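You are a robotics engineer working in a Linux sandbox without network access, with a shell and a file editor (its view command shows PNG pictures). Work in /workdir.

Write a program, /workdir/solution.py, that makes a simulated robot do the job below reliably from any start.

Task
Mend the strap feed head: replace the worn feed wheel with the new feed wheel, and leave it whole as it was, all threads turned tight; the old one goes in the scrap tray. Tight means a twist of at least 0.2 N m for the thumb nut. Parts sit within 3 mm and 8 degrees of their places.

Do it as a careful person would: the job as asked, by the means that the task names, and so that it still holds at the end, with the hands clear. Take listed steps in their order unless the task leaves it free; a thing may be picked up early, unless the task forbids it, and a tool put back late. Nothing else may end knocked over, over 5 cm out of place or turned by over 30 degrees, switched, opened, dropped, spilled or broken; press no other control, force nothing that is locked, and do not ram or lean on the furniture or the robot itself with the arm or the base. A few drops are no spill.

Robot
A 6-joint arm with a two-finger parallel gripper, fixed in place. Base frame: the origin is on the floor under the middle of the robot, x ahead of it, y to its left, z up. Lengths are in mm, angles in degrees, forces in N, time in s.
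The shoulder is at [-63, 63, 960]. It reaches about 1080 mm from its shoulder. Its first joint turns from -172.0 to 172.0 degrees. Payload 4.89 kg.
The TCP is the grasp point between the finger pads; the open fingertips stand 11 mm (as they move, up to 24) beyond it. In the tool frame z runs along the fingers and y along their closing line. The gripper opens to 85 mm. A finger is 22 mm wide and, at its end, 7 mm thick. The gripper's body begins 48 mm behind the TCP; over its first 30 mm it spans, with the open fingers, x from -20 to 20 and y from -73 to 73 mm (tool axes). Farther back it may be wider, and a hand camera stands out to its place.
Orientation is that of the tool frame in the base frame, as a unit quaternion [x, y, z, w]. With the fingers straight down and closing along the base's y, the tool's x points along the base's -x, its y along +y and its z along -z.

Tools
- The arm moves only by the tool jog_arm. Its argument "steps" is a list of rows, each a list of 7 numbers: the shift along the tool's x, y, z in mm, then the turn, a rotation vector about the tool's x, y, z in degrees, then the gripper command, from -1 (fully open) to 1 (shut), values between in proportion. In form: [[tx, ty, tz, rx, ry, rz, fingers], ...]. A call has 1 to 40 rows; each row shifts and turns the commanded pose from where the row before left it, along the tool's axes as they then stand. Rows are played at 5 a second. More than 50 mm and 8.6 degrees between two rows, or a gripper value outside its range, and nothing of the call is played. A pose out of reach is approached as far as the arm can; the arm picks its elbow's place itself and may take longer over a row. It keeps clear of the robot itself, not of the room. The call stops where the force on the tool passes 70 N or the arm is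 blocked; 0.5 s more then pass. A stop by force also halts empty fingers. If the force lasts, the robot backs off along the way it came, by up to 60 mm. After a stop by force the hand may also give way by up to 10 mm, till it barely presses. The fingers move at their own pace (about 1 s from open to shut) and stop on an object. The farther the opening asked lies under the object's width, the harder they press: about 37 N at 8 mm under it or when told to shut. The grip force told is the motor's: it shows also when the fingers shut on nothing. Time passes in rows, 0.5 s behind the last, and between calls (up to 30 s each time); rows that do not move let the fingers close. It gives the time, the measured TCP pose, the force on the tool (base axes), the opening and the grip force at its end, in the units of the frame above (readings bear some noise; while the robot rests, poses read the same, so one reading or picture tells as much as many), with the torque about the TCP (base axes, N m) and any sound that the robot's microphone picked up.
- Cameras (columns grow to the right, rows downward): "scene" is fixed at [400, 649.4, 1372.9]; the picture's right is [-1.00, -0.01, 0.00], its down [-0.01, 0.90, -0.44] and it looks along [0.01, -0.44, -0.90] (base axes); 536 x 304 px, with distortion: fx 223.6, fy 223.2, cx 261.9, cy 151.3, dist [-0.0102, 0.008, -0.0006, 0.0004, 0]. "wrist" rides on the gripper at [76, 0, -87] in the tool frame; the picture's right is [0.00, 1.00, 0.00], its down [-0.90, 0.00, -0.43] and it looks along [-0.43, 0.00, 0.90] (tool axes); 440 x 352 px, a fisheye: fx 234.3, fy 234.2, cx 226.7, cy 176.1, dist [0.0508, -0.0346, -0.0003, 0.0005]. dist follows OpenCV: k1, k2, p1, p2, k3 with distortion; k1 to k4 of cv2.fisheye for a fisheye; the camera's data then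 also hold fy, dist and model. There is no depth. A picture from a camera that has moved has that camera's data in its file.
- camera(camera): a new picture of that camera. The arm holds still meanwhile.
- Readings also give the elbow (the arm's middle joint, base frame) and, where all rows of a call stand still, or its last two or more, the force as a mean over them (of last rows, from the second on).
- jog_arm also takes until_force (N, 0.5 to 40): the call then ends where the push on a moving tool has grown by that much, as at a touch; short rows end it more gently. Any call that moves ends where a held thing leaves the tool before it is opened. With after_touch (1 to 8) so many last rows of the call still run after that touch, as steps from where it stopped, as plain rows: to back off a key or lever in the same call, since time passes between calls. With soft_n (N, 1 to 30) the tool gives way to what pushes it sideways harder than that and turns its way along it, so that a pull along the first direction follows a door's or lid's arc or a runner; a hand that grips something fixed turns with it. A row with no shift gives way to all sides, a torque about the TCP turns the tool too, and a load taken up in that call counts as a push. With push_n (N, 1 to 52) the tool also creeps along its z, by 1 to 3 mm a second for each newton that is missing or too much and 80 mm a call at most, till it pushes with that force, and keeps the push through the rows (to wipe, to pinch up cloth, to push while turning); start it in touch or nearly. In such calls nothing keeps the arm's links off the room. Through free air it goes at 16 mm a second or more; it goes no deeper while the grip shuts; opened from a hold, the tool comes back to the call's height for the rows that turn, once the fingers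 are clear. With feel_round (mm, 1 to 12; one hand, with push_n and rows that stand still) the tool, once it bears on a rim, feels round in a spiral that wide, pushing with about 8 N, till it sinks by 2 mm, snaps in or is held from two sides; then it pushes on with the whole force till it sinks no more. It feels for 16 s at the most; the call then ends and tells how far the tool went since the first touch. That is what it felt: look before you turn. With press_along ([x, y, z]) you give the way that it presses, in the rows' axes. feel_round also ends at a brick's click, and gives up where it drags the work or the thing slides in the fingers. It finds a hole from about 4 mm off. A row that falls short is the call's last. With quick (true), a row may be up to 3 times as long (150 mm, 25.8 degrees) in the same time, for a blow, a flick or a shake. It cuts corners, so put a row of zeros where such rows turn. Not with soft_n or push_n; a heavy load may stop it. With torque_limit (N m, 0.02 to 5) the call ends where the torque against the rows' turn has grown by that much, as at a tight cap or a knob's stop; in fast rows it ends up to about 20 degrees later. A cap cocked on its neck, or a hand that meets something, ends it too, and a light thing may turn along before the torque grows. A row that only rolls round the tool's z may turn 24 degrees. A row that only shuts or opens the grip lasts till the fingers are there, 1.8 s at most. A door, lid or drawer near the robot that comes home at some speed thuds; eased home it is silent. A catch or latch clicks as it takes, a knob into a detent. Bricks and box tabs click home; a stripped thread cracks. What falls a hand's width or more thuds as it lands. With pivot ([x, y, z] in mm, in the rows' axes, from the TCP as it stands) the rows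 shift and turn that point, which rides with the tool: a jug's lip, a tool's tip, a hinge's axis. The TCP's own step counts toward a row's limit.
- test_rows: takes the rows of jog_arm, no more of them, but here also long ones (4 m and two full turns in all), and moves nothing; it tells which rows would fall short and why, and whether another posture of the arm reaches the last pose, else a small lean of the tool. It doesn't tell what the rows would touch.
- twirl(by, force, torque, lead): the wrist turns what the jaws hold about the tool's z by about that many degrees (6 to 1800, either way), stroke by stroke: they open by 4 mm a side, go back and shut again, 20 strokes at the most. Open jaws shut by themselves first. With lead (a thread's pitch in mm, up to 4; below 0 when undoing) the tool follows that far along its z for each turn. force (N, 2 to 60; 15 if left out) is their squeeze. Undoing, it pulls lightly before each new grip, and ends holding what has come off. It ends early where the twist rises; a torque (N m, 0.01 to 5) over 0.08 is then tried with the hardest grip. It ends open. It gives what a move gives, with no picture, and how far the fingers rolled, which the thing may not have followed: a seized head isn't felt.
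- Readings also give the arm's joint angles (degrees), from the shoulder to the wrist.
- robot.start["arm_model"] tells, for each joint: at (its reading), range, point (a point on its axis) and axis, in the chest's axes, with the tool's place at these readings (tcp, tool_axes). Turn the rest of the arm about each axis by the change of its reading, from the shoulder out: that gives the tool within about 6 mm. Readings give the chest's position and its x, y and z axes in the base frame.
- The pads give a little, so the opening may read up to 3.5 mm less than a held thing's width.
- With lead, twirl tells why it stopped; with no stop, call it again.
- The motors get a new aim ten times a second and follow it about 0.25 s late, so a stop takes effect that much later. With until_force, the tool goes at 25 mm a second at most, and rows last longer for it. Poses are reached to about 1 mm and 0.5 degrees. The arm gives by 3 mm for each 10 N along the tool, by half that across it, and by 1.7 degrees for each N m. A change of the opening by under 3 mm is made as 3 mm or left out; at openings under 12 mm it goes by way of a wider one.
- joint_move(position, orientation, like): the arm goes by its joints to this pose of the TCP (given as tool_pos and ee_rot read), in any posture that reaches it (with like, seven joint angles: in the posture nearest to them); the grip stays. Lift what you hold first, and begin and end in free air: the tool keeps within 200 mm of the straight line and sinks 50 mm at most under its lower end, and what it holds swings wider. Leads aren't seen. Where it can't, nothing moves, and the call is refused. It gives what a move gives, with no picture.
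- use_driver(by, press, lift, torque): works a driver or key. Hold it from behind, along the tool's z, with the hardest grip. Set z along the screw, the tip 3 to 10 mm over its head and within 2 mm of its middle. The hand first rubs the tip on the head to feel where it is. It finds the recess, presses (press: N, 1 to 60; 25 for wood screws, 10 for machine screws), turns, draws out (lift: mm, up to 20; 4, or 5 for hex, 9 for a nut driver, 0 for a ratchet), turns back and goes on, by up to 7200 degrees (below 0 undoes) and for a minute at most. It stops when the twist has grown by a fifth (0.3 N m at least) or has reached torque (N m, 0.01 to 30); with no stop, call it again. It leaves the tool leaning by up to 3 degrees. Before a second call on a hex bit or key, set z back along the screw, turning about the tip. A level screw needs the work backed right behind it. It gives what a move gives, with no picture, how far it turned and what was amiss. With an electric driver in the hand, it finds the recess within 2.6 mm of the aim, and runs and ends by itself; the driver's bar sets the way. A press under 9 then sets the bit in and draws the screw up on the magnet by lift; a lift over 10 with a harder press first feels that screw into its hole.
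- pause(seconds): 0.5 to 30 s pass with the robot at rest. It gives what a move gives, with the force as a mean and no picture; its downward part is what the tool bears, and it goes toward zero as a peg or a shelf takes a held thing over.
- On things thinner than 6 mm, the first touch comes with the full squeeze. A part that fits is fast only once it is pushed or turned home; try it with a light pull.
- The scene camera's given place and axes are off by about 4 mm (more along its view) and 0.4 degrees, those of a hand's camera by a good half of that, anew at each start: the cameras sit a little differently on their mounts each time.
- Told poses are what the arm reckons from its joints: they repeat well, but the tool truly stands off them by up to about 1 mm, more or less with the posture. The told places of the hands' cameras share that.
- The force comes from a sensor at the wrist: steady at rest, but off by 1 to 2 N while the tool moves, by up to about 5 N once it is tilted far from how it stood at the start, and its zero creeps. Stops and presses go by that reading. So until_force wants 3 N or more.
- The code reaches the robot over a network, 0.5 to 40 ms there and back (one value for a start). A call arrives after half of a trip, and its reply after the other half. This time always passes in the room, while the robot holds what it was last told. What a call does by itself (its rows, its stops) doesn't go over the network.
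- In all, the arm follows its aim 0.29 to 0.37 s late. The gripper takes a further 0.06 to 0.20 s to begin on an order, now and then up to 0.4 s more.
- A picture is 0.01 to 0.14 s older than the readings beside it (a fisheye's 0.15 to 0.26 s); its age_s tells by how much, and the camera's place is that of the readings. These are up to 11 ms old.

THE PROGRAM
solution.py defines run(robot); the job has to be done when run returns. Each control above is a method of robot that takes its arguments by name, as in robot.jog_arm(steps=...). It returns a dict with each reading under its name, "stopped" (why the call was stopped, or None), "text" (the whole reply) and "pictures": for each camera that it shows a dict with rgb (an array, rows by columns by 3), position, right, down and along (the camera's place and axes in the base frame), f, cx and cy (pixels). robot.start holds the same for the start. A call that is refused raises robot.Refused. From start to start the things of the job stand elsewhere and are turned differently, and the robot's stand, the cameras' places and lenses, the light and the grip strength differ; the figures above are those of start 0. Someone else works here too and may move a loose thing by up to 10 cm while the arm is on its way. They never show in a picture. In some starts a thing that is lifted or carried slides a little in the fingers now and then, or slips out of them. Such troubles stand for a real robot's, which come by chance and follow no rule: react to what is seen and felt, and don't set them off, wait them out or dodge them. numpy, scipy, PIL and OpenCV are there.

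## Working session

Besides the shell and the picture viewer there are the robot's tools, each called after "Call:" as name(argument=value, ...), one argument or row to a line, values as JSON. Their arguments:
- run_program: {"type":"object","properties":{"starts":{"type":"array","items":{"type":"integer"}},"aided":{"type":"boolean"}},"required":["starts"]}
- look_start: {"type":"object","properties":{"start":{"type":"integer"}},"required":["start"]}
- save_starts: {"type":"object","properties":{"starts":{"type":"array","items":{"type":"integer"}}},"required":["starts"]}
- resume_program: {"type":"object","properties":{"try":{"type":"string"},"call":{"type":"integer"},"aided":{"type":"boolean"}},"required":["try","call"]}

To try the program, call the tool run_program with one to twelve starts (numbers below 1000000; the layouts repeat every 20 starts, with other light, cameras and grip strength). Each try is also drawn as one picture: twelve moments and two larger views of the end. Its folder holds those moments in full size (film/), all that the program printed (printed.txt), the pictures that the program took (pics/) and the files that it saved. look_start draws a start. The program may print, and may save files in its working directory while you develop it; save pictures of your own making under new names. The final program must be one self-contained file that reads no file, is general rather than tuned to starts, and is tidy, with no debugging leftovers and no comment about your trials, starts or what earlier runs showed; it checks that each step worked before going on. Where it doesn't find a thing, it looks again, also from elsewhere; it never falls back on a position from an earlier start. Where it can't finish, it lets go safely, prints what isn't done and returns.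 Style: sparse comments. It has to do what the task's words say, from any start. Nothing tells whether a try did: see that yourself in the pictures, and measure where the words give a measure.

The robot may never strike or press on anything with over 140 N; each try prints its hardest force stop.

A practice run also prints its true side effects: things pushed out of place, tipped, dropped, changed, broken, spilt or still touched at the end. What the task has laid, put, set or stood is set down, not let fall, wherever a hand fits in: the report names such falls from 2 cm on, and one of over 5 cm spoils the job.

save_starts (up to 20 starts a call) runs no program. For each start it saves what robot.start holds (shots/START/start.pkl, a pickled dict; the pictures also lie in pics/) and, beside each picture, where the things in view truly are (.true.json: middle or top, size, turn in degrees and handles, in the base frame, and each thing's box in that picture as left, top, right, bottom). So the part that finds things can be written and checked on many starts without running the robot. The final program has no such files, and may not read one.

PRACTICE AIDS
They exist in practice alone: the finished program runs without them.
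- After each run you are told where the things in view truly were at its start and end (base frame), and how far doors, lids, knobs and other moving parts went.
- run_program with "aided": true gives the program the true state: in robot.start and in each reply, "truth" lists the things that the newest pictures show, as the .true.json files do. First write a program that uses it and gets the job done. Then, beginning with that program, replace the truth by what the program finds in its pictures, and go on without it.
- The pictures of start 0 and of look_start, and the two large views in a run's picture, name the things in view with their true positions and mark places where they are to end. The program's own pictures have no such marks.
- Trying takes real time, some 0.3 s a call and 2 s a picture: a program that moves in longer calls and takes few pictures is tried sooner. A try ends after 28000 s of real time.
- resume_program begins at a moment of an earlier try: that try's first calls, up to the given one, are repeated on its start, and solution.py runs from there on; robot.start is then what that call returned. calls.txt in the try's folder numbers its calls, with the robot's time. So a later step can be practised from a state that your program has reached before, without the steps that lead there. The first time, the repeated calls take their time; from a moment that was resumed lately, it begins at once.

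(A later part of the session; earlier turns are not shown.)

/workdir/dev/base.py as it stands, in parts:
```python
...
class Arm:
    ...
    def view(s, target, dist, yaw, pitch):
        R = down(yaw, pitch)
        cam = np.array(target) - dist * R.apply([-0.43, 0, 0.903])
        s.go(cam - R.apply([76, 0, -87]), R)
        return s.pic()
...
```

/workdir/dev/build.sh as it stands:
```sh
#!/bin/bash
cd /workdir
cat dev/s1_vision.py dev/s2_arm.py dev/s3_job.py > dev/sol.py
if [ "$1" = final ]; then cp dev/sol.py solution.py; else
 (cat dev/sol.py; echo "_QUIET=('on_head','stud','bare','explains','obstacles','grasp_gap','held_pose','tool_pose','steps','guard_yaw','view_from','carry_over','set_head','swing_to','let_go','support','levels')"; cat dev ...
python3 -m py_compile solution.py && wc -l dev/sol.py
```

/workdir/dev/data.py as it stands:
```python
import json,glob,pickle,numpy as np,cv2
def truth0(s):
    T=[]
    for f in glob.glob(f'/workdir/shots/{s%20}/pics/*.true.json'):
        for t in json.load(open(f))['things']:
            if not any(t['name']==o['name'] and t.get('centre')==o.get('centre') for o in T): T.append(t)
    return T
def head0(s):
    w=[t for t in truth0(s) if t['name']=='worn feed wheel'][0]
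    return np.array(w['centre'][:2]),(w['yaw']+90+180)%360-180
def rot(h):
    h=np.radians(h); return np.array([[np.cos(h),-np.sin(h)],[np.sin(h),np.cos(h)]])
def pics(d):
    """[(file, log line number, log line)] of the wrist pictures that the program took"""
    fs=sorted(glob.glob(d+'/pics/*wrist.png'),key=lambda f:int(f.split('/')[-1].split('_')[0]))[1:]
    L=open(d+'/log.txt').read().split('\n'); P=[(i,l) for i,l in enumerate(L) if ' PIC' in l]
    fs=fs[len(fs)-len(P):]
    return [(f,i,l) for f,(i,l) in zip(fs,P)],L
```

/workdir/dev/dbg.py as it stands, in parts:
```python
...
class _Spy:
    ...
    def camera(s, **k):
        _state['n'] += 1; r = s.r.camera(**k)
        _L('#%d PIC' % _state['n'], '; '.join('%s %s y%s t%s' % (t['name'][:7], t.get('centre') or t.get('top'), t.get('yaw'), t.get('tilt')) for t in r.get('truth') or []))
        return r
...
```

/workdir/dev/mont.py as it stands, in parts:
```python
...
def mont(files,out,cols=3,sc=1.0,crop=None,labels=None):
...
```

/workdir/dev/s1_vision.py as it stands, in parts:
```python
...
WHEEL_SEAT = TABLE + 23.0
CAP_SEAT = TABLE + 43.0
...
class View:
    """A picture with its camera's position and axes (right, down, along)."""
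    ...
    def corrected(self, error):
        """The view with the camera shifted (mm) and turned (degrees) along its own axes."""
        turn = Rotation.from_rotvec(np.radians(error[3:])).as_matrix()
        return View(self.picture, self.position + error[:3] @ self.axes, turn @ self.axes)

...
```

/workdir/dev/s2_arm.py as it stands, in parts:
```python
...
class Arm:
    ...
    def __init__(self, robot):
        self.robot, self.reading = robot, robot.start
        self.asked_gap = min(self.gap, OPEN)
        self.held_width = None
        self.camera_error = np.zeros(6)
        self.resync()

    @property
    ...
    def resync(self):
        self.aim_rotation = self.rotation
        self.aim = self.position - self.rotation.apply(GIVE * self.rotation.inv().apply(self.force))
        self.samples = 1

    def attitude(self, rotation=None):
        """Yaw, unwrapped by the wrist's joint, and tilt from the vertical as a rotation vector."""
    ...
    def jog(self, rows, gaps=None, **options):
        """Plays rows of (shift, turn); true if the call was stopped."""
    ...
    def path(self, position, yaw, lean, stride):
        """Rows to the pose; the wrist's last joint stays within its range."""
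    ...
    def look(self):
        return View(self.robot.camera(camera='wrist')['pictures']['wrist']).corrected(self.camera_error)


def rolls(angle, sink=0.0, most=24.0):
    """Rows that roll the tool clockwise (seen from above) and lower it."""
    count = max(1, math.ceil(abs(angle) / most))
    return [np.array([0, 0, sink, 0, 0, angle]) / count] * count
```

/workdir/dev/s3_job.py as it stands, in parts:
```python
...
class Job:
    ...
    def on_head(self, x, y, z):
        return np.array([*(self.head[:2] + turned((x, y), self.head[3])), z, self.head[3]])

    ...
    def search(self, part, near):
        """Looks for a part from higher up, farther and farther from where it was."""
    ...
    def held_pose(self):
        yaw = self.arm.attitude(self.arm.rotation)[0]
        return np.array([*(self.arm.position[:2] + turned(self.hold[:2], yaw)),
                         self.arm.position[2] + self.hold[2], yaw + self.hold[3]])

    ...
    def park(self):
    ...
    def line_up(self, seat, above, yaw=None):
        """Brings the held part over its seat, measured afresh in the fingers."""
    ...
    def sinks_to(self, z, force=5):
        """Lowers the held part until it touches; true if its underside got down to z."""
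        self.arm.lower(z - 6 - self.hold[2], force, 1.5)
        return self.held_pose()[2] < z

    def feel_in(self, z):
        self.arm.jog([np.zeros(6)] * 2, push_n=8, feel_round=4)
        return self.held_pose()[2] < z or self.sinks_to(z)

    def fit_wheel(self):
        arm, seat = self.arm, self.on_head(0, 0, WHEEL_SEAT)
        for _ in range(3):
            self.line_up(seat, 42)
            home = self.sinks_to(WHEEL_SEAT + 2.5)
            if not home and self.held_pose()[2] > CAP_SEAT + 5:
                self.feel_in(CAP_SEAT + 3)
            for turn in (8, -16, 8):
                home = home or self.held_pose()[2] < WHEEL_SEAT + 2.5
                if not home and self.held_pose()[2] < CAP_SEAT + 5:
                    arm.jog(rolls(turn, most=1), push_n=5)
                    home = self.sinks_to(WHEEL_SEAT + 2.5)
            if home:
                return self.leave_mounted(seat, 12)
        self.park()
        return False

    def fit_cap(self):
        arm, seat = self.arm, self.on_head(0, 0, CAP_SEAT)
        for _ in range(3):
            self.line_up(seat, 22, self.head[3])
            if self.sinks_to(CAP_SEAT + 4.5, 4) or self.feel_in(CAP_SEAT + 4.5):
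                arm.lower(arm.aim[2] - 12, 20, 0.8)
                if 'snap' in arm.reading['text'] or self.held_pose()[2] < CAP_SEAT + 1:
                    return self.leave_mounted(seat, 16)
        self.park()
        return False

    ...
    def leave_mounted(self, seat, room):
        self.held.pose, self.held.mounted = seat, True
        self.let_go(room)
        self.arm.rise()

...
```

```bash
cd /workdir; python3 - <<'E'
s=open('dev/s2_arm.py').read()
s=s.replace("""        self.camera_error = np.zeros(6)
        self.resync()
""","""        camera = View(robot.start['pictures']['wrist'])
        self.camera_mount = camera.axes @ (camera.position - self.position)
        self.camera_error = np.zeros(6)
        self.resync()
""")
s=s.replace("""        return View(self.robot.camera(camera='wrist')['pictures']['wrist']).corrected(self.camera_error)
""","""        view = View(self.robot.camera(camera='wrist')['pictures']['wrist'])
        view.position = self.position + self.camera_mount @ view.axes
        return view.corrected(self.camera_error)
""")
open('dev/s2_arm.py','w').write(s)
s=open('dev/s3_job.py').read()
old=s[s.index("    def fit_wheel(self):"):s.index("    def fit_cap(self):")]
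new='''    def fit_wheel(self):
        arm, seat = self.arm, self.on_head(0, 0, WHEEL_SEAT)
        for _ in range(3):
            self.line_up(seat, 38)
            yaw = arm.attitude()[0]
            if not self.sinks_to(WHEEL_SEAT + 2, 8) and self.held_pose()[2] > CAP_SEAT + 3:
                self.feel_in(CAP_SEAT + 3)
            for turn in (4, -4, 11, -11):
                if WHEEL_SEAT + 2 < self.held_pose()[2] < CAP_SEAT + 3:
                    arm.jog(rolls(arm.attitude()[0] - yaw - turn, most=1), push_n=8, torque_limit=0.1)
                    self.sinks_to(WHEEL_SEAT + 2, 12)
            if self.held_pose()[2] < WHEEL_SEAT + 2:
                return self.leave_mounted(seat, 12)
        self.park()
        return False

'''
s=s.replace(old,new)
s=s.replace("self.line_up(seat, 22, self.head[3])","self.line_up(seat, 18, self.head[3])")
open('dev/s3_job.py','w').write(s)
E
dev/build.sh
```

```text
1036 dev/sol.py
```

Call:
run_program(
  starts=[20,21,22,24,25,26,27,28,29,30,32,33],
  aided=true,
)

```text
start 20: the program ran to its end; ended at 646 s after 368 calls; force stops 0; side effects: none; picture: runs/015_start20/film.png
truly, at the start (base frame, mm): feed wheel middle [636.0, 614.0, 750.0], turned 87.0 degrees; guard middle [615.0, 350.0, 816.0], turned -90.0 degrees; thumb nut middle [629.0, 432.0, 817.0], turned -90.0 degrees; thumb nut middle [629.0, 268.0, 817.0], turned -90.0 degrees; worn feed wheel middle [629.0, 350.0, 773.0], turned -90.0 degrees; scrap tray top [498.0, 118.0, 744.0], turned -100.0 degrees
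truly, at the end (base frame, mm): feed wheel middle [629.0, 350.0, 773.0], turned 30.0 degrees; guard middle [616.0, 350.0, 816.0], turned -90.0 degrees; shaft cap middle [629.0, 350.0, 791.0], turned -89.0 degrees; thumb nut middle [629.0, 432.0, 817.0], turned 35.0 degrees; thumb nut middle [629.0, 268.0, 817.0], turned -44.0 degrees; worn feed wheel middle [500.0, 117.0, 754.0], turned -100.0 degrees; scrap tray top [498.0, 118.0, 744.0], turned -100.0 degrees; leaflet middle [889.0, 234.0, 873.0], turned -101.0 degrees; scrap tray middle [498.0, 118.0, 757.0], turned -100.0 degrees
The feed wheel is replaced and the head is closed.
t 646.0 calls 368

start 21: the program ran to its end; ended at 611 s after 333 calls; force stops 0; side effects: none; picture: runs/015_start21/film.png
truly, at the start (base frame, mm): feed wheel middle [618.0, 654.0, 750.0], turned -19.0 degrees; guard middle [615.0, 350.0, 816.0], turned -90.0 degrees; thumb nut middle [629.0, 432.0, 817.0], turned -90.0 degrees; thumb nut middle [629.0, 268.0, 817.0], turned -90.0 degrees; worn feed wheel middle [629.0, 350.0, 773.0], turned -90.0 degrees; scrap tray top [570.0, 81.0, 744.0], turned -85.0 degrees
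truly, at the end (base frame, mm): feed wheel middle [629.0, 350.0, 773.0], turned -32.0 degrees; guard middle [616.0, 349.0, 816.0], turned -90.0 degrees; shaft cap middle [629.0, 350.0, 791.0], turned -90.0 degrees; thumb nut middle [629.0, 432.0, 817.0], turned 34.0 degrees; thumb nut middle [629.0, 268.0, 817.0], turned 33.0 degrees; worn feed wheel middle [573.0, 81.0, 754.0], turned -84.0 degrees; scrap tray top [570.0, 81.0, 744.0], turned -85.0 degrees; scrap tray middle [570.0, 81.0, 757.0], turned -85.0 degrees; leaflet middle [936.0, 236.0, 873.0], turned -88.0 degrees
The feed wheel is replaced and the head is closed.
t 611.2 calls 333

start 22: the program ran to its end; ended at 627 s after 351 calls; force stops 0; side effects: none; picture: runs/015_start22/film.png
truly, at the start (base frame, mm): feed wheel middle [748.0, -160.0, 750.0], turned -82.0 degrees; guard middle [647.0, -364.0, 816.0], turned -135.0 degrees; thumb nut middle [715.0, -316.0, 817.0], turned -135.0 degrees; thumb nut middle [599.0, -432.0, 817.0], turned -135.0 degrees; worn feed wheel middle [657.0, -374.0, 773.0], turned -135.0 degrees; scrap tray top [416.0, -425.0, 744.0], turned -100.0 degrees; scrap tray middle [416.0, -425.0, 757.0], turned -100.0 degrees
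truly, at the end (base frame, mm): feed wheel middle [657.0, -374.0, 773.0], turned -77.0 degrees; guard middle [648.0, -364.0, 816.0], turned -135.0 degrees; shaft cap middle [657.0, -374.0, 791.0], turned -135.0 degrees; thumb nut middle [715.0, -316.0, 817.0], turned -51.0 degrees; thumb nut middle [599.0, -432.0, 817.0], turned -75.0 degrees; worn feed wheel middle [417.0, -426.0, 754.0], turned -99.0 degrees; scrap tray top [416.0, -425.0, 744.0], turned -100.0 degrees; scrap tray middle [416.0, -425.0, 757.0], turned -100.0 degrees; leaflet middle [818.0, -606.0, 873.0], turned -116.0 degrees
The feed wheel is replaced and the head is closed.
t 626.9 calls 351

start 24: the program ran to its end; ended at 639 s after 358 calls; force stops 0; side effects: none; picture: runs/015_start24/film.png
truly, at the start (base frame, mm): feed wheel middle [718.0, 459.0, 750.0], turned -155.0 degrees; guard middle [615.0, 150.0, 816.0], turned -90.0 degrees; shaft cap middle [629.0, 150.0, 791.0], turned -90.0 degrees; thumb nut middle [629.0, 232.0, 817.0], turned -90.0 degrees; thumb nut middle [629.0, 68.0, 817.0], turned -90.0 degrees; worn feed wheel middle [629.0, 150.0, 773.0], turned -90.0 degrees; scrap tray top [539.0, -91.0, 744.0], turned -124.0 degrees; scrap tray middle [539.0, -91.0, 757.0], turned -124.0 degrees
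truly, at the end (base frame, mm): feed wheel middle [629.0, 150.0, 773.0], turned 150.0 degrees; guard middle [616.0, 149.0, 816.0], turned -90.0 degrees; shaft cap middle [629.0, 150.0, 791.0], turned -90.0 degrees; thumb nut middle [629.0, 232.0, 817.0], turned 23.0 degrees; thumb nut middle [629.0, 68.0, 817.0], turned 32.0 degrees; worn feed wheel middle [540.0, -92.0, 754.0], turned -123.0 degrees; scrap tray top [539.0, -91.0, 744.0], turned -124.0 degrees; scrap tray middle [539.0, -91.0, 757.0], turned -124.0 degrees; leaflet middle [915.0, 221.0, 873.0], turned -100.0 degrees
The feed wheel is replaced and the head is closed.
t 638.9 calls 358

start 25: the program ran to its end; ended at 678 s after 370 calls; force stops 0; side effects: none; picture: runs/015_start25/film.png
truly, at the start (base frame, mm): feed wheel middle [813.0, -244.0, 750.0], turned 88.0 degrees; guard middle [612.0, -329.0, 816.0], turned -135.0 degrees; thumb nut middle [680.0, -280.0, 817.0], turned -135.0 degrees; thumb nut middle [564.0, -396.0, 817.0], turned -135.0 degrees; worn feed wheel middle [622.0, -338.0, 773.0], turned -135.0 degrees; scrap tray top [388.0, -531.0, 744.0], turned -151.0 degrees; scrap tray middle [388.0, -531.0, 757.0], turned -151.0 degrees; leaflet middle [715.0, -580.0, 873.0], turned -152.0 degrees
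truly, at the end (base frame, mm): feed wheel middle [622.0, -339.0, 773.0], turned 109.0 degrees; guard middle [612.0, -329.0, 816.0], turned -135.0 degrees; shaft cap middle [622.0, -338.0, 791.0], turned -135.0 degrees; thumb nut middle [680.0, -280.0, 817.0], turned -33.0 degrees; thumb nut middle [564.0, -396.0, 817.0], turned -12.0 degrees; worn feed wheel middle [389.0, -533.0, 754.0], turned -152.0 degrees; scrap tray top [388.0, -531.0, 744.0], turned -151.0 degrees; leaflet middle [715.0, -580.0, 873.0], turned -152.0 degrees; scrap tray middle [388.0, -531.0, 757.0], turned -151.0 degrees
the guard slipped out of the fingers
the thumb nut slipped out of the fingers
The feed wheel is replaced and the head is closed.
t 678.1 calls 370

start 26: the program ran to its end; ended at 637 s after 351 calls; force stops 0; side effects: none; picture: runs/015_start26/film.png
truly, at the start (base frame, mm): feed wheel middle [867.0, -150.0, 750.0], turned -155.0 degrees; guard middle [683.0, -399.0, 816.0], turned -135.0 degrees; shaft cap middle [692.0, -409.0, 791.0], turned -135.0 degrees; thumb nut middle [750.0, -351.0, 817.0], turned -135.0 degrees; thumb nut middle [634.0, -467.0, 817.0], turned -135.0 degrees; worn feed wheel middle [692.0, -409.0, 773.0], turned -135.0 degrees; scrap tray top [446.0, -518.0, 744.0], turned -115.0 degrees
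truly, at the end (base frame, mm): feed wheel middle [693.0, -409.0, 773.0], turned 168.0 degrees; guard middle [682.0, -400.0, 816.0], turned -135.0 degrees; shaft cap middle [692.0, -409.0, 791.0], turned -135.0 degrees; thumb nut middle [750.0, -351.0, 817.0], turned -7.0 degrees; thumb nut middle [634.0, -467.0, 817.0], turned -87.0 degrees; worn feed wheel middle [447.0, -519.0, 754.0], turned -115.0 degrees; scrap tray top [446.0, -518.0, 744.0], turned -115.0 degrees; scrap tray middle [446.0, -518.0, 757.0], turned -115.0 degrees; leaflet middle [955.0, -561.0, 873.0], turned -140.0 degrees
The feed wheel is replaced and the head is closed.
t 637.0 calls 351

start 27: the program ran to its end; ended at 12 s after 4 calls; force stops 0; side effects: none; picture: runs/015_start27/film.png
truly, at the start (base frame, mm): feed wheel middle [669.0, -47.0, 750.0], turned -47.0 degrees; guard middle [647.0, -364.0, 816.0], turned -135.0 degrees; shaft cap middle [657.0, -374.0, 791.0], turned -135.0 degrees; thumb nut middle [715.0, -316.0, 817.0], turned -135.0 degrees; thumb nut middle [599.0, -432.0, 817.0], turned -135.0 degrees; worn feed wheel middle [657.0, -374.0, 773.0], turned -135.0 degrees; scrap tray top [379.0, -474.0, 744.0], turned -126.0 degrees
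truly, at the end (base frame, mm): feed wheel middle [669.0, -47.0, 750.0], turned -47.0 degrees; guard middle [647.0, -364.0, 816.0], turned -135.0 degrees; shaft cap middle [657.0, -374.0, 791.0], turned -135.0 degrees; thumb nut middle [715.0, -316.0, 817.0], turned -135.0 degrees; thumb nut middle [599.0, -432.0, 817.0], turned -135.0 degrees; worn feed wheel middle [657.0, -374.0, 773.0], turned -135.0 degrees; scrap tray top [379.0, -474.0, 744.0], turned -126.0 degrees
Stopped: the arm was stopped on its way: None. Not done: find the feed head; find the new wheel and the tray; measure the head; undo a thumb nut; undo a thumb nut; take the guard off; pull the shaft cap off; put the worn wheel in the tray; fit the new wheel; press the shaft cap on; put the guard on; screw a thumb nut tight; screw a thumb nut tight.
t 12.0 calls 4

start 28: the program ran to its end; ended at 646 s after 391 calls; force stops 0; side effects: none; picture: runs/015_start28/film.png
truly, at the start (base frame, mm): feed wheel middle [424.0, 365.0, 750.0], turned -36.0 degrees; guard middle [615.0, 300.0, 816.0], turned -90.0 degrees; thumb nut middle [629.0, 382.0, 817.0], turned -90.0 degrees; thumb nut middle [629.0, 218.0, 817.0], turned -90.0 degrees; worn feed wheel middle [629.0, 300.0, 773.0], turned -90.0 degrees; scrap tray top [588.0, -10.0, 744.0], turned -120.0 degrees
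truly, at the end (base frame, mm): feed wheel middle [629.0, 300.0, 773.0], turned -89.0 degrees; guard middle [616.0, 300.0, 816.0], turned -90.0 degrees; shaft cap middle [629.0, 300.0, 791.0], turned -102.0 degrees; thumb nut middle [629.0, 382.0, 817.0], turned 35.0 degrees; thumb nut middle [629.0, 218.0, 817.0], turned -28.0 degrees; worn feed wheel middle [588.0, -11.0, 754.0], turned -125.0 degrees; scrap tray top [588.0, -10.0, 744.0], turned -120.0 degrees; scrap tray middle [588.0, -10.0, 757.0], turned -120.0 degrees; leaflet middle [893.0, 403.0, 873.0], turned -87.0 degrees
The feed wheel is replaced and the head is closed.
t 646.5 calls 391

start 29: the program ran to its end; ended at 504 s after 304 calls; force stops 0; side effects: feed nut0 on the floor; picture: runs/015_start29/film.png
truly, at the start (base frame, mm): feed wheel middle [653.0, -472.0, 750.0], turned 149.0 degrees; guard middle [300.0, -615.0, 816.0], turned 180.0 degrees; shaft cap middle [300.0, -629.0, 791.0], turned 180.0 degrees; thumb nut middle [382.0, -629.0, 817.0], turned -180.0 degrees; thumb nut middle [218.0, -629.0, 817.0], turned -180.0 degrees; worn feed wheel middle [300.0, -629.0, 773.0], turned -180.0 degrees; scrap tray top [16.0, -575.0, 744.0], turned -155.0 degrees; scrap tray middle [16.0, -575.0, 757.0], turned -155.0 degrees; leaflet middle [184.0, -879.0, 873.0], turned 165.0 degrees
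truly, at the end (base frame, mm): feed wheel middle [300.0, -629.0, 773.0], turned 121.0 degrees; guard middle [300.0, -613.0, 814.0], turned -180.0 degrees; thumb nut middle [141.0, -496.0, 748.0], turned 158.0 degrees; worn feed wheel middle [17.0, -577.0, 754.0], turned -150.0 degrees; scrap tray top [16.0, -575.0, 744.0], turned -155.0 degrees; leaflet middle [165.0, -936.0, 873.0], turned 164.0 degrees
the thumb nut slipped out of the fingers
the thumb nut slipped out of the fingers
Stopped: the thumb nut could not be located. Not done: screw a thumb nut tight; screw a thumb nut tight.
t 503.9 calls 304

start 30: the program ran to its end; ended at 640 s after 359 calls; force stops 0; side effects: none; picture: runs/015_start30/film.png
truly, at the start (base frame, mm): feed wheel middle [647.0, 515.0, 750.0], turned 153.0 degrees; guard middle [615.0, 250.0, 816.0], turned -90.0 degrees; thumb nut middle [629.0, 332.0, 817.0], turned -90.0 degrees; thumb nut middle [629.0, 168.0, 817.0], turned -90.0 degrees; worn feed wheel middle [629.0, 250.0, 773.0], turned -90.0 degrees; scrap tray top [709.0, -34.0, 744.0], turned -83.0 degrees
truly, at the end (base frame, mm): feed wheel middle [629.0, 250.0, 773.0], turned 86.0 degrees; guard middle [616.0, 249.0, 816.0], turned -90.0 degrees; shaft cap middle [629.0, 250.0, 791.0], turned -90.0 degrees; thumb nut middle [629.0, 332.0, 817.0], turned 34.0 degrees; thumb nut middle [629.0, 168.0, 817.0], turned 39.0 degrees; worn feed wheel middle [709.0, -35.0, 754.0], turned -81.0 degrees; scrap tray top [709.0, -34.0, 744.0], turned -83.0 degrees; scrap tray middle [709.0, -34.0, 757.0], turned -83.0 degrees; leaflet middle [959.0, 206.0, 873.0], turned -94.0 degrees
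The feed wheel is replaced and the head is closed.
t 639.9 calls 359

start 32: the program ran to its end; ended at 607 s after 335 calls; force stops 0; side effects: none; picture: runs/015_start32/film.png
truly, at the start (base frame, mm): feed wheel middle [688.0, 427.0, 750.0], turned 105.0 degrees; guard middle [615.0, 250.0, 816.0], turned -90.0 degrees; thumb nut middle [629.0, 332.0, 817.0], turned -90.0 degrees; thumb nut middle [629.0, 168.0, 817.0], turned -90.0 degrees; worn feed wheel middle [629.0, 250.0, 773.0], turned -90.0 degrees; scrap tray top [602.0, -56.0, 744.0], turned -88.0 degrees
truly, at the end (base frame, mm): feed wheel middle [629.0, 250.0, 773.0], turned -151.0 degrees; guard middle [615.0, 249.0, 816.0], turned -90.0 degrees; shaft cap middle [629.0, 250.0, 791.0], turned -91.0 degrees; thumb nut middle [629.0, 332.0, 817.0], turned 37.0 degrees; thumb nut middle [629.0, 168.0, 817.0], turned 38.0 degrees; worn feed wheel middle [603.0, -56.0, 754.0], turned -88.0 degrees; scrap tray top [602.0, -56.0, 744.0], turned -88.0 degrees; scrap tray middle [602.0, -56.0, 757.0], turned -88.0 degrees; leaflet middle [921.0, 298.0, 873.0], turned -92.0 degrees
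The feed wheel is replaced and the head is closed.
t 607.5 calls 335

start 33: the program ran to its end; ended at 393 s after 217 calls; force stops 0; side effects: none; picture: runs/015_start33/film.png
truly, at the start (base frame, mm): feed wheel middle [791.0, -295.0, 750.0], turned -14.0 degrees; guard middle [612.0, -400.0, 816.0], turned -135.0 degrees; shaft cap middle [622.0, -409.0, 791.0], turned -135.0 degrees; thumb nut middle [680.0, -351.0, 817.0], turned -135.0 degrees; thumb nut middle [564.0, -467.0, 817.0], turned -135.0 degrees; worn feed wheel middle [622.0, -409.0, 773.0], turned -135.0 degrees; scrap tray top [434.0, -615.0, 744.0], turned -160.0 degrees
truly, at the end (base frame, mm): feed wheel middle [791.0, -295.0, 750.0], turned -14.0 degrees; guard middle [506.0, -294.0, 752.0], turned -137.0 degrees; shaft cap middle [641.0, -201.0, 748.0], turned -122.0 degrees; thumb nut middle [715.0, -229.0, 748.0], turned -138.0 degrees; thumb nut middle [422.0, -487.0, 748.0], turned -168.0 degrees; worn feed wheel middle [591.0, -129.0, 750.0], turned -118.0 degrees; scrap tray top [434.0, -615.0, 744.0], turned -160.0 degrees
Stopped: the worn wheel could not be put in the tray. Not done: put the worn wheel in the tray; fit the new wheel; press the shaft cap on; put the guard on; screw a thumb nut tight; screw a thumb nut tight.
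while letting go: the worn feed wheel could not be put down
t 393.4 calls 217
```

```bash
cd /workdir; cat > dev/summ.py <<'E'
import sys,re,glob
for d in sorted(sum([glob.glob(a) for a in sys.argv[1:]],[])):
    try: L=open(d+'/log.txt').read().split('\n')
    except: continue
    o=[]; mz=[]; cur=None; strokes=0
    for i,l in enumerate(L):
        t=l.strip()
        if t.startswith('> tighten'): mz=[]
        m=re.search(r'Mz (\S+)',t)
        if m and ' rz2 ' in t: mz.append(float(m.group(1)))
        if 'rz330' in t and 'torque' in t or 'rz-33' in t and 'gap 2' in t or 'rz-31' in t and 'gap 2' in t: strokes+=1
        if t.startswith('< unscrew'): o.append('u%d'%strokes); strokes=0
        if t.startswith('< tighten'): o.append('T%s(%ds %dx %.2f)'%(t.split()[2][0],strokes,len(mz),mz[-1] if mz else 0)); strokes=0
        if t.startswith('> feel_in'): o.append('feel')
        if t.startswith('< start_thread F'): o.append('nothread')
        if t.startswith('> search'): o.append('search')
        if t.startswith('> bring_closer'): o.append('closer')
        if t.startswith('> pick_up'): o.append('|'+t.split('<')[1][:5]); nloc=0
        if t.startswith('> locate'):
            nloc=locals().get('nloc',0)+1
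            if nloc>1: o.append('re')
        if 'push_n' in t and 'feel' not in t: o.append('tw')
        if 'left the tool' in t: o.append('SLIP')
        if t.startswith('> regrasp'): o.append('regrasp')
        m=re.match(r'< look_at_held (\S+) hold \[(.*?)\]',t)
        if m:
            h=[float(x) for x in m.group(2).split()]
            if abs(h[0])>1.8 or abs(h[1])>1: o.append('h(%.1f,%.1f)'%tuple(h[:2]))
    g=re.findall(r'gap 25\.\d (\d+)',' '.join(L))
    print(d[5:],'g',g[0] if g else '-',' '.join(o))
E
python3 dev/summ.py 'runs/015*'; head -12 runs/015_start27/log.txt | cut -c1-330
```

```text
015_start20 g 43 u7 u7 |new f |shaft feel |guard h(0.4,-1.2) h(0.2,-1.1) |thumb TT(7s 20x 0.32) |thumb TT(7s 23x 0.39)
015_start21 g 41 u7 u7 h(0.4,-1.2) |new f |shaft |guard h(0.4,-1.5) h(0.4,-1.3) |thumb TT(7s 8x 0.36) |thumb TT(7s 1x 0.43)
015_start22 g 52 u7 u7 h(-0.1,-1.3) |new f |shaft feel |guard h(0.2,-1.3) |thumb TT(7s 4x 0.27) |thumb TT(7s 22x 0.36)
015_start24 g 45 u7 u7 h(-0.5,-1.5) |new f tw |shaft |guard h(0.4,-1.8) h(0.4,-1.6) |thumb feel TT(7s 17x 0.30) |thumb TT(7s 8x 0.38)
015_start25 g 47 u7 u7 h(0.2,-1.4) |new f |shaft |guard h(0.1,-1.8) SLIP |guard h(0.4,-1.8) h(0.2,-1.2) |thumb SLIP |thumb TT(7s 9x 0.40) |thumb feel TT(7s 8x 0.35)
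015_start26 g 43 u7 u7 h(0.5,-1.2) |new f tw |shaft |guard h(0.4,-1.1) h(0.4,-1.2) |thumb TT(7s 13x 0.28) |thumb TT(7s 13x 0.28)
015_start27 g - 
015_start28 g 36 u7 u7 h(0.0,-1.1) |new f |shaft |guard h(0.4,-1.6) h(0.4,-1.5) |thumb feel TT(8s 18x 0.36) |thumb TF(7s 25x 0.31) TT(1s 13x 0.36)
015_start29 g 51 u7 u7 |new f re |shaft feel |guard h(1.2,-1.1) |thumb SLIP |thumb h(-7.4,-1.8) h(-17.4,-2.2) nothread h(-12.1,-2.8) nothread h(-3.0,-1.9) |thumb
015_start30 g 42 u7 u7 h(1.0,-1.5) |new f |shaft feel |guard h(0.1,-1.6) h(0.0,-1.5) |thumb TT(7s 18x 0.36) |thumb TT(7s 12x 0.34)
015_start32 g 50 u7 u7 h(1.1,-1.2) |new f |shaft |guard h(0.2,-1.5) h(0.4,-1.3) |thumb TT(7s 4x 0.31) |thumb TT(7s 7x 0.37)
015_start33 g 49 u7 u7 h(-1.1,-1.2) h(-7.5,1.2)
 > find_the_head
  #1 t2 n2 dz-25.8 rz0  p [608.7, -54.0, 1079.9] F [-0.1, 0.3, -0.3] Mz 0.0 gap 85.3 0 j -20  
  #2 t6 n15 dz-0.3 rz-35  p [370.3, 429.5, 1080.3] F [0.7, -0.4, 0.1] Mz -0.01 gap 85.3 0 j 4  
  #3 t10 n15 dz0.1 rz-55  p [-141.5, 548.5, 1080.1] F [0.9, 0.1, 0.1] Mz 0.0 gap 85.3 0 j 6  
  #4 t12 n15 dz-0.0 rz-55  p [-407.0, 414.4, 1079.0] F [0.9, 0.6, -0.1] Mz 0.01 gap 85.3 0 j 5  ["out of reach, approached as far as the arm can: row 8 (row 8: the arm would meet the robot's body; short by 15.0 mm and 1.0 degrees)"]
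 > withdraw
 < withdraw None hold None at None
 END head None cam [0. 0. 0. 0. 0. 0.]
```

```bash
cd /workdir; for s in 25 29; do echo == $s; grep -n -B4 -A9 "left the tool" runs/015_start$s/log.txt | grep "#" | sed -e 's/ \+/ /g; s/feed wh[^;]*; //; s/shaft c[^;]*; //; s/worn fe[^;]*; //; s/scrap t[^;]*;\?//g; s/\.0\b//g' | cut -c1-250; done
```

```text
== 25
455: #212 t388 n5 dz-93.1 rz-0 p [506.9, -218.5, 879.7] F [0.5, -0.9, -0.1] Mz 0.01 gap 0 25 j -87 stopped in row 5: the held thing left the tool; the commanded pose is ['heard: thud']
456- #213 t389 n1 dz0 rz0 p [506.9, -218.5, 879.7] F [0.4, -1.2, -0.1] Mz 0.01 gap 38 0 j -87 
461- #214 t390 n2 dz-0.3 rz0 p [508.4, -220, 880.1] F [0.8, -1.1, 0.5] Mz 0.02 gap 46 0 j -86 
462- #215 PIC guard [508, -220, 752] y-135 t0; thumb n [740, -184, 748] y-139 t0; thumb n [413, -362, 748] y-165 t0;   leaflet [715, -580, 873] y-152 t0
530: #242 t426 n5 dz-96.5 rz0 p [740, -185, 880.1] F [0.4, -0.8, -1.7] Mz 0 gap 0 16 j -15 stopped in row 5: the held thing left the tool; the commanded pose is ['heard: thud']
531- #243 t428 n1 dz0 rz0 p [740.1, -185, 880.1] F [0.6, -1, -1.6] Mz 0.01 gap 46.4 0 j -15 
534- #244 t429 n3 dz0.6 rz15 p [739.4, -185.8, 879.2] F [1.3, -0.1, 0.2] Mz 0.02 gap 54.4 0 j 0 
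535- #245 PIC guard [610, -327, 814] y-135 t17; thumb n [740, -185, 748] y-146 t0; thumb n [413, -362, 748] y-165 t0;  leaflet [715, -580, 873] y-152 t0
== 29
521: #239 t409 n5 dz-96.5 rz0 p [494.5, -605.7, 879.9] F [0, 0.2, 0.1] Mz 0.04 gap 0 20 j 0 stopped in row 5: the held thing left the tool; the commanded pose is 
522- #240 t411 n1 dz0 rz0 p [494.5, -605.8, 880] F [0.1, 0, -0.2] Mz 0.04 gap 46 0 j 0 
525- #241 t412 n2 dz-0.1 rz-0 p [494.6, -605.8, 880.1] F [0.3, 0, -0.2] Mz 0.03 gap 53.8 0 j 0 
526- #242 PIC guard [300, -613, 814] y-180 t17; thumb n [508, -607, 751] y-12 t44; thumb n [141, -496, 748] y158 t0;  leaflet [184, -879, 873] y165 t0
```

```bash
cd /workdir; sed -n '512,700p' runs/015_start29/log.txt | grep "#\|spot \[\|spot None\|look_at_held [0-9]" | sed -e 's/ \+/ /g; s/feed wh[^;]*; //; s/shaft c[^;]*; //; s/worn fe[^;]*; //; s/scrap t[^;]*;\?//g; s/guard [^;]*; //; s/thumb n .141[^;]*;//; s/\.0\b//g; s/stopped in row/@/; s/the force on the tool changed.*/touch/; s/hold None at None//' | cut -c1-170 | grep "PIC\|spot\|look\|@\|heard\|gap 2" | head -70
```

```text
 #237 t408 n2 dz-15 rz0 p [494.4, -605.6, 783.6] F [0.2, 0.3, -0.7] Mz 0 gap 25.7 52 j 0 
 #238 PIC thumb n [494, -606, 763] y166 t0;   leaflet [184, -879, 873] y165 t0
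 < look_at_held 0.375 hold [ 0.38 0. -28.5 64.72] at [ 494.56 -605.94 755.1 -0.12]
 #239 t409 n5 dz-96.5 rz0 p [494.5, -605.7, 879.9] F [0, 0.2, 0.1] Mz 0.04 gap 0 20 j 0 @ 5: the held thing left the tool; the commanded pose is 
 #242 PIC thumb n [508, -607, 751] y-12 t44;   leaflet [184, -879, 873] y165 t0
 < spot [ 510.88 -602.21 740. 0. ] 
 #245 PIC thumb n [508, -607, 751] y-12 t44;   leaflet [184, -879, 873] y165 t0
 < spot [ 510.75 -602.75 740. 0. ] 
 #248 t419 n1 dz0 rz0 p [510.4, -602.6, 768.2] F [0.1, 0.5, 0.1] Mz 0.02 gap 25.7 52 j 0 
 #249 t420 n2 dz-15 rz0 p [510.5, -602.7, 783.9] F [0, 0.3, -0.9] Mz 0 gap 25.7 52 j 0 
 #250 PIC thumb n [510, -606, 767] y-15 t53;   leaflet [184, -879, 873] y165 t0
 < look_at_held 7.599456303651671 hold [ -7.38 -1.83 -28.5 63.44] at [ 505.55 -596.93 755.4 0.1 ]
 #251 t422 n5 dz-96.4 rz0 p [510.5, -602.3, 879.7] F [-0.1, 0.1, -1] Mz 0.02 gap 25.7 52 j 0 
 #252 t425 n12 dz0.1 rz-155 p [380.9, -622, 880.1] F [0.4, 0.4, -0.8] Mz 0.01 gap 25.7 52 j -165 
 #253 t426 n2 dz22.5 rz-0 p [380.3, -622.5, 857.1] F [0.1, 0.2, -0.3] Mz 0.01 gap 25.7 52 j -165 
 #254 PIC thumb n [382, -620, 841] y139 t53;   leaflet [184, -879, 873] y165 t0; 
 < look_at_held 10.008676791220262 hold [-17.38 -2.25 -28.5 63.44] at [ 382.97 -639.82 828.6 154.81]
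 #255 t427 n2 dz-0.1 rz0 p [379.4, -612, 857.5] F [0.1, -0.4, -0.6] Mz 0 gap 25.7 52 j -165 
 #256 t430 n11 dz16.5 rz-0 {'until_force': 4} p [379.5, -611.8, 840.9] F [0, 0, -0.5] Mz 0.02 gap 25.7 52 j -165 
 #257 t431 n1 dz1.1 rz0 p [379.3, -611.8, 839.8] F [0.2, 0.4, -0.4] Mz 0.03 gap 25.7 52 j -165 
 #258 t435 n20 dz0.4 rz160 {'pivot': [17.375, -2.2499999999999996, 0], 'torque_limit': 0.15} p [390.9, -645.1, 839.6] F [0.5, 0.1, -0.2] Mz 0.03 gap 25.4 52 j -5 
 #259 t436 n1 dz0 rz0 p [390.8, -645.1, 839.6] F [0.2, 0.2, -0.3] Mz 0.03 gap 25.4 52 j -5 
 #260 t438 n3 dz-3.5 rz0 p [390.6, -644.9, 843] F [-0.2, 0.3, -0.7] Mz 0.01 gap 25.4 52 j -5 
 #261 t438 n2 dz2.2 rz-0 {'until_force': 4} p [390.7, -644.8, 841] F [0.1, 0.1, -0.5] Mz 0.01 gap 25.4 52 j -4 
 #262 t439 n1 dz1.1 rz0 p [390.8, -645.1, 840] F [0.3, 0.1, 0] Mz 0.02 gap 25.4 52 j -4 
 #263 t444 n20 dz0.4 rz160 {'pivot': [17.375, -2.2499999999999996, 0], 'torque_limit': 0.15} p [369.4, -617.5, 839.4] F [0.1, -0.1, -0.5] Mz 0 gap 25.4 52 j 154 
 #264 t445 n1 dz0 rz0 p [369.3, -617.7, 839.5] F [0.1, -0.1, -0.7] Mz 0 gap 25.4 52 j 154 
 #265 t446 n3 dz-3.5 rz0 p [369.3, -617.6, 843.2] F [0.2, 0, -0.7] Mz 0 gap 25.4 52 j 154 
 #266 t447 n2 dz2 rz-0 {'until_force': 4} p [369.2, -617.5, 841.1] F [0.3, -0.2, -0.9] Mz 0.01 gap 25.4 51 j 154 
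 #267 t448 n3 dz-39 rz0 p [369.2, -617.8, 880.4] F [0.2, 0.3, -0.5] Mz 0.01 gap 25.4 52 j 154 
 #268 t452 n16 dz0.2 rz-320 p [379.3, -611.6, 880] F [0.1, 0.3, -0.8] Mz 0.01 gap 25.4 52 j -165 
 #269 t453 n2 dz22.5 rz-0 p [379.5, -611.7, 857.6] F [-0.1, 0, -0.3] Mz 0.02 gap 25.4 52 j -165 
 #270 PIC thumb n [381, -610, 842] y136 t55;   leaflet [184, -879, 873] y165 t0; 
 < look_at_held 5.273755777432247 hold [-12.12 -2.75 -28.5 63.44] at [ 382.46 -623.78 829.1 154.41]
 #271 t454 n2 dz0 rz-0 p [378.5, -617.6, 857.6] F [0.2, 0.2, -0.8] Mz 0 gap 25.4 52 j -165 
 #272 t457 n12 dz16.5 rz-0 {'until_force': 4} p [378.7, -617.4, 842.8] F [0.1, 0.8, 0] Mz 0.02 gap 25.4 51 j -165 @ 12: touch
 #273 t458 n1 dz0.9 rz0 p [378.7, -617.3, 842.5] F [0.1, 1.6, 1.6] Mz 0.01 gap 25.4 52 j -165 
 #274 t463 n20 dz0.4 rz160 {'pivot': [12.125, -2.7499999999999996, 0], 'torque_limit': 0.15} p [389.1, -639.6, 842.1] F [0.2, 0.2, -0.1] Mz 0.01 gap 25.4 52 j -5 
 #275 t464 n1 dz0 rz0 p [389.1, -639.6, 842.1] F [0, 0.5, -0.2] Mz 0.01 gap 25.4 52 j -5 
 #276 t465 n3 dz-3.5 rz0 p [389.2, -639.6, 845.9] F [0.3, 0.6, -0.9] Mz 0.03 gap 25.4 51 j -5 
 #277 t466 n4 dz4.6 rz0 {'until_force': 4} p [389.3, -640, 841.5] F [0.2, -0.8, 0.6] Mz 0.02 gap 25.4 52 j -5 
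 #278 t467 n1 dz0.7 rz0 p [389.4, -640.3, 841.1] F [0.5, -1.3, 1.6] Mz 0.02 gap 25.4 52 j -5 
 #279 t472 n20 dz0.4 rz160 {'pivot': [12.125, -2.7499999999999996, 0], 'torque_limit': 0.15} p [370.8, -621.7, 839.7] F [-2, 1.3, 0.5] Mz 0.02 gap 25.4 51 j 154 
 #280 t472 n1 dz-0.1 rz0 p [370.9, -621.6, 839.7] F [-2.4, 1, 0] Mz 0.02 gap 25.4 52 j 154 
 #281 t474 n3 dz-3.5 rz0 p [371.6, -622.1, 843.6] F [-0.1, 0.7, -0.9] Mz -0.02 gap 25.4 52 j 154 
 #282 t475 n2 dz2.2 rz-0 {'until_force': 4} p [371.6, -621.6, 841.7] F [-0.4, 1.7, 0.5] Mz 0.03 gap 25.4 52 j 154 
 #283 t476 n3 dz-39 rz0 p [371.8, -622.3, 880.4] F [-0.1, 0.3, -0.7] Mz 0 gap 25.4 52 j 154 
 #284 t480 n16 dz0.2 rz-320 p [379.6, -618, 880.6] F [-0.3, 0.1, -0.3] Mz 0.03 gap 25.4 52 j -165 
 #285 t481 n2 dz22.7 rz0 p [379.1, -617.5, 857.4] F [-0.1, 0.3, -0.4] Mz 0.04 gap 25.4 52 j -165 
 #286 PIC thumb n [381, -615, 842] y136 t55;   leaflet [184, -879, 873] y165 t0; 
 < look_at_held 9.162972740570849 hold [ -3. -1.92 -28.5 63.44] at [ 381.08 -620.46 828.9 154.65]
 #287 t482 n2 dz-0 rz0 p [380.4, -626.2, 857.9] F [-0.1, 0.4, -0.7] Mz 0.02 gap 25.4 51 j -165 
 #288 t484 n12 dz16.6 rz0 {'until_force': 4} p [379.6, -627.1, 846.6] F [-0.7, -0.5, -0.1] Mz 0.04 gap 25.4 52 j -165 @ 11: touch
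 #289 t485 n1 dz0.9 rz0 p [379.8, -626.9, 846.8] F [-2.1, -1.1, 0.8] Mz 0.04 gap 25.4 52 j -165 
 #290 t490 n20 dz0.4 rz160 {'pivot': [3, -1.9166666666666667, 0], 'torque_limit': 0.15} p [385.5, -631.6, 846.4] F [0.3, 0.9, -0.5] Mz 0 gap 25.4 51 j -5 
 #291 t491 n1 dz0 rz0 p [385.5, -631.6, 846.3] F [0.4, 0.9, -0.2] Mz 0.01 gap 25.4 52 j -5 
 #292 t492 n3 dz-3.5 rz0 p [385.7, -631.2, 849.3] F [-0.1, 0.4, -0.6] Mz -0.01 gap 25.4 52 j -5 
 #293 t494 n7 dz9 rz0 {'until_force': 4} p [385.2, -631.7, 842.2] F [0, 0.1, 0.6] Mz 0 gap 16 52 j -5 @ 7: touch
 #296 t498 n2 dz0 rz5 p [382.2, -629.6, 879.8] F [-0.1, -0.1, -0.1] Mz 0.03 gap 54.2 0 j 0 ['heard: thud']
 #297 PIC thumb n [328, 17, 14] y-70 t89;   leaflet [184, -879, 873] y165 t0; 
 < spot [ 251.07 -779.3 740. 0. ] 
 #298 t500 n6 dz0 rz12 p [251, -779.1, 880.3] F [0.1, 0.5, 0.1] Mz 0.02 gap 54.2 0 j 0 ['heard: thud']
 #299 PIC thumb n [-121, 70, 13] y20 t90;   leaflet [184, -879, 873] y165 t0; 
 < spot [ 211.96 -913.3 740. 0. ] 
 #301 PIC thumb n [-333, -10, 13] y21 t90;   leaflet [165, -936, 873] y164 t0; 
 < spot [ 277.33 -1050.6 740. 0. ] 
 #303 PIC thumb n [-408, -38, 13] y21 t90;   leaflet [165, -936, 873] y164 t0; 
 < spot [ 192.51 -947.44 740. 0. ] 
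```

```bash
cd /workdir; python3 - <<'E'
import sys; sys.path.insert(0,'dev')
from data import *; from mont import mont
P,L=pics('runs/015_start29'); fs=[f for f,i,l in P if i>515][:12]
P,L=pics('runs/015_start33'); fs+=[f for f,i,l in P][-17:][:4]
mont(fs,'dev/a.png',4,1)
E
```

```text
(no output)
```

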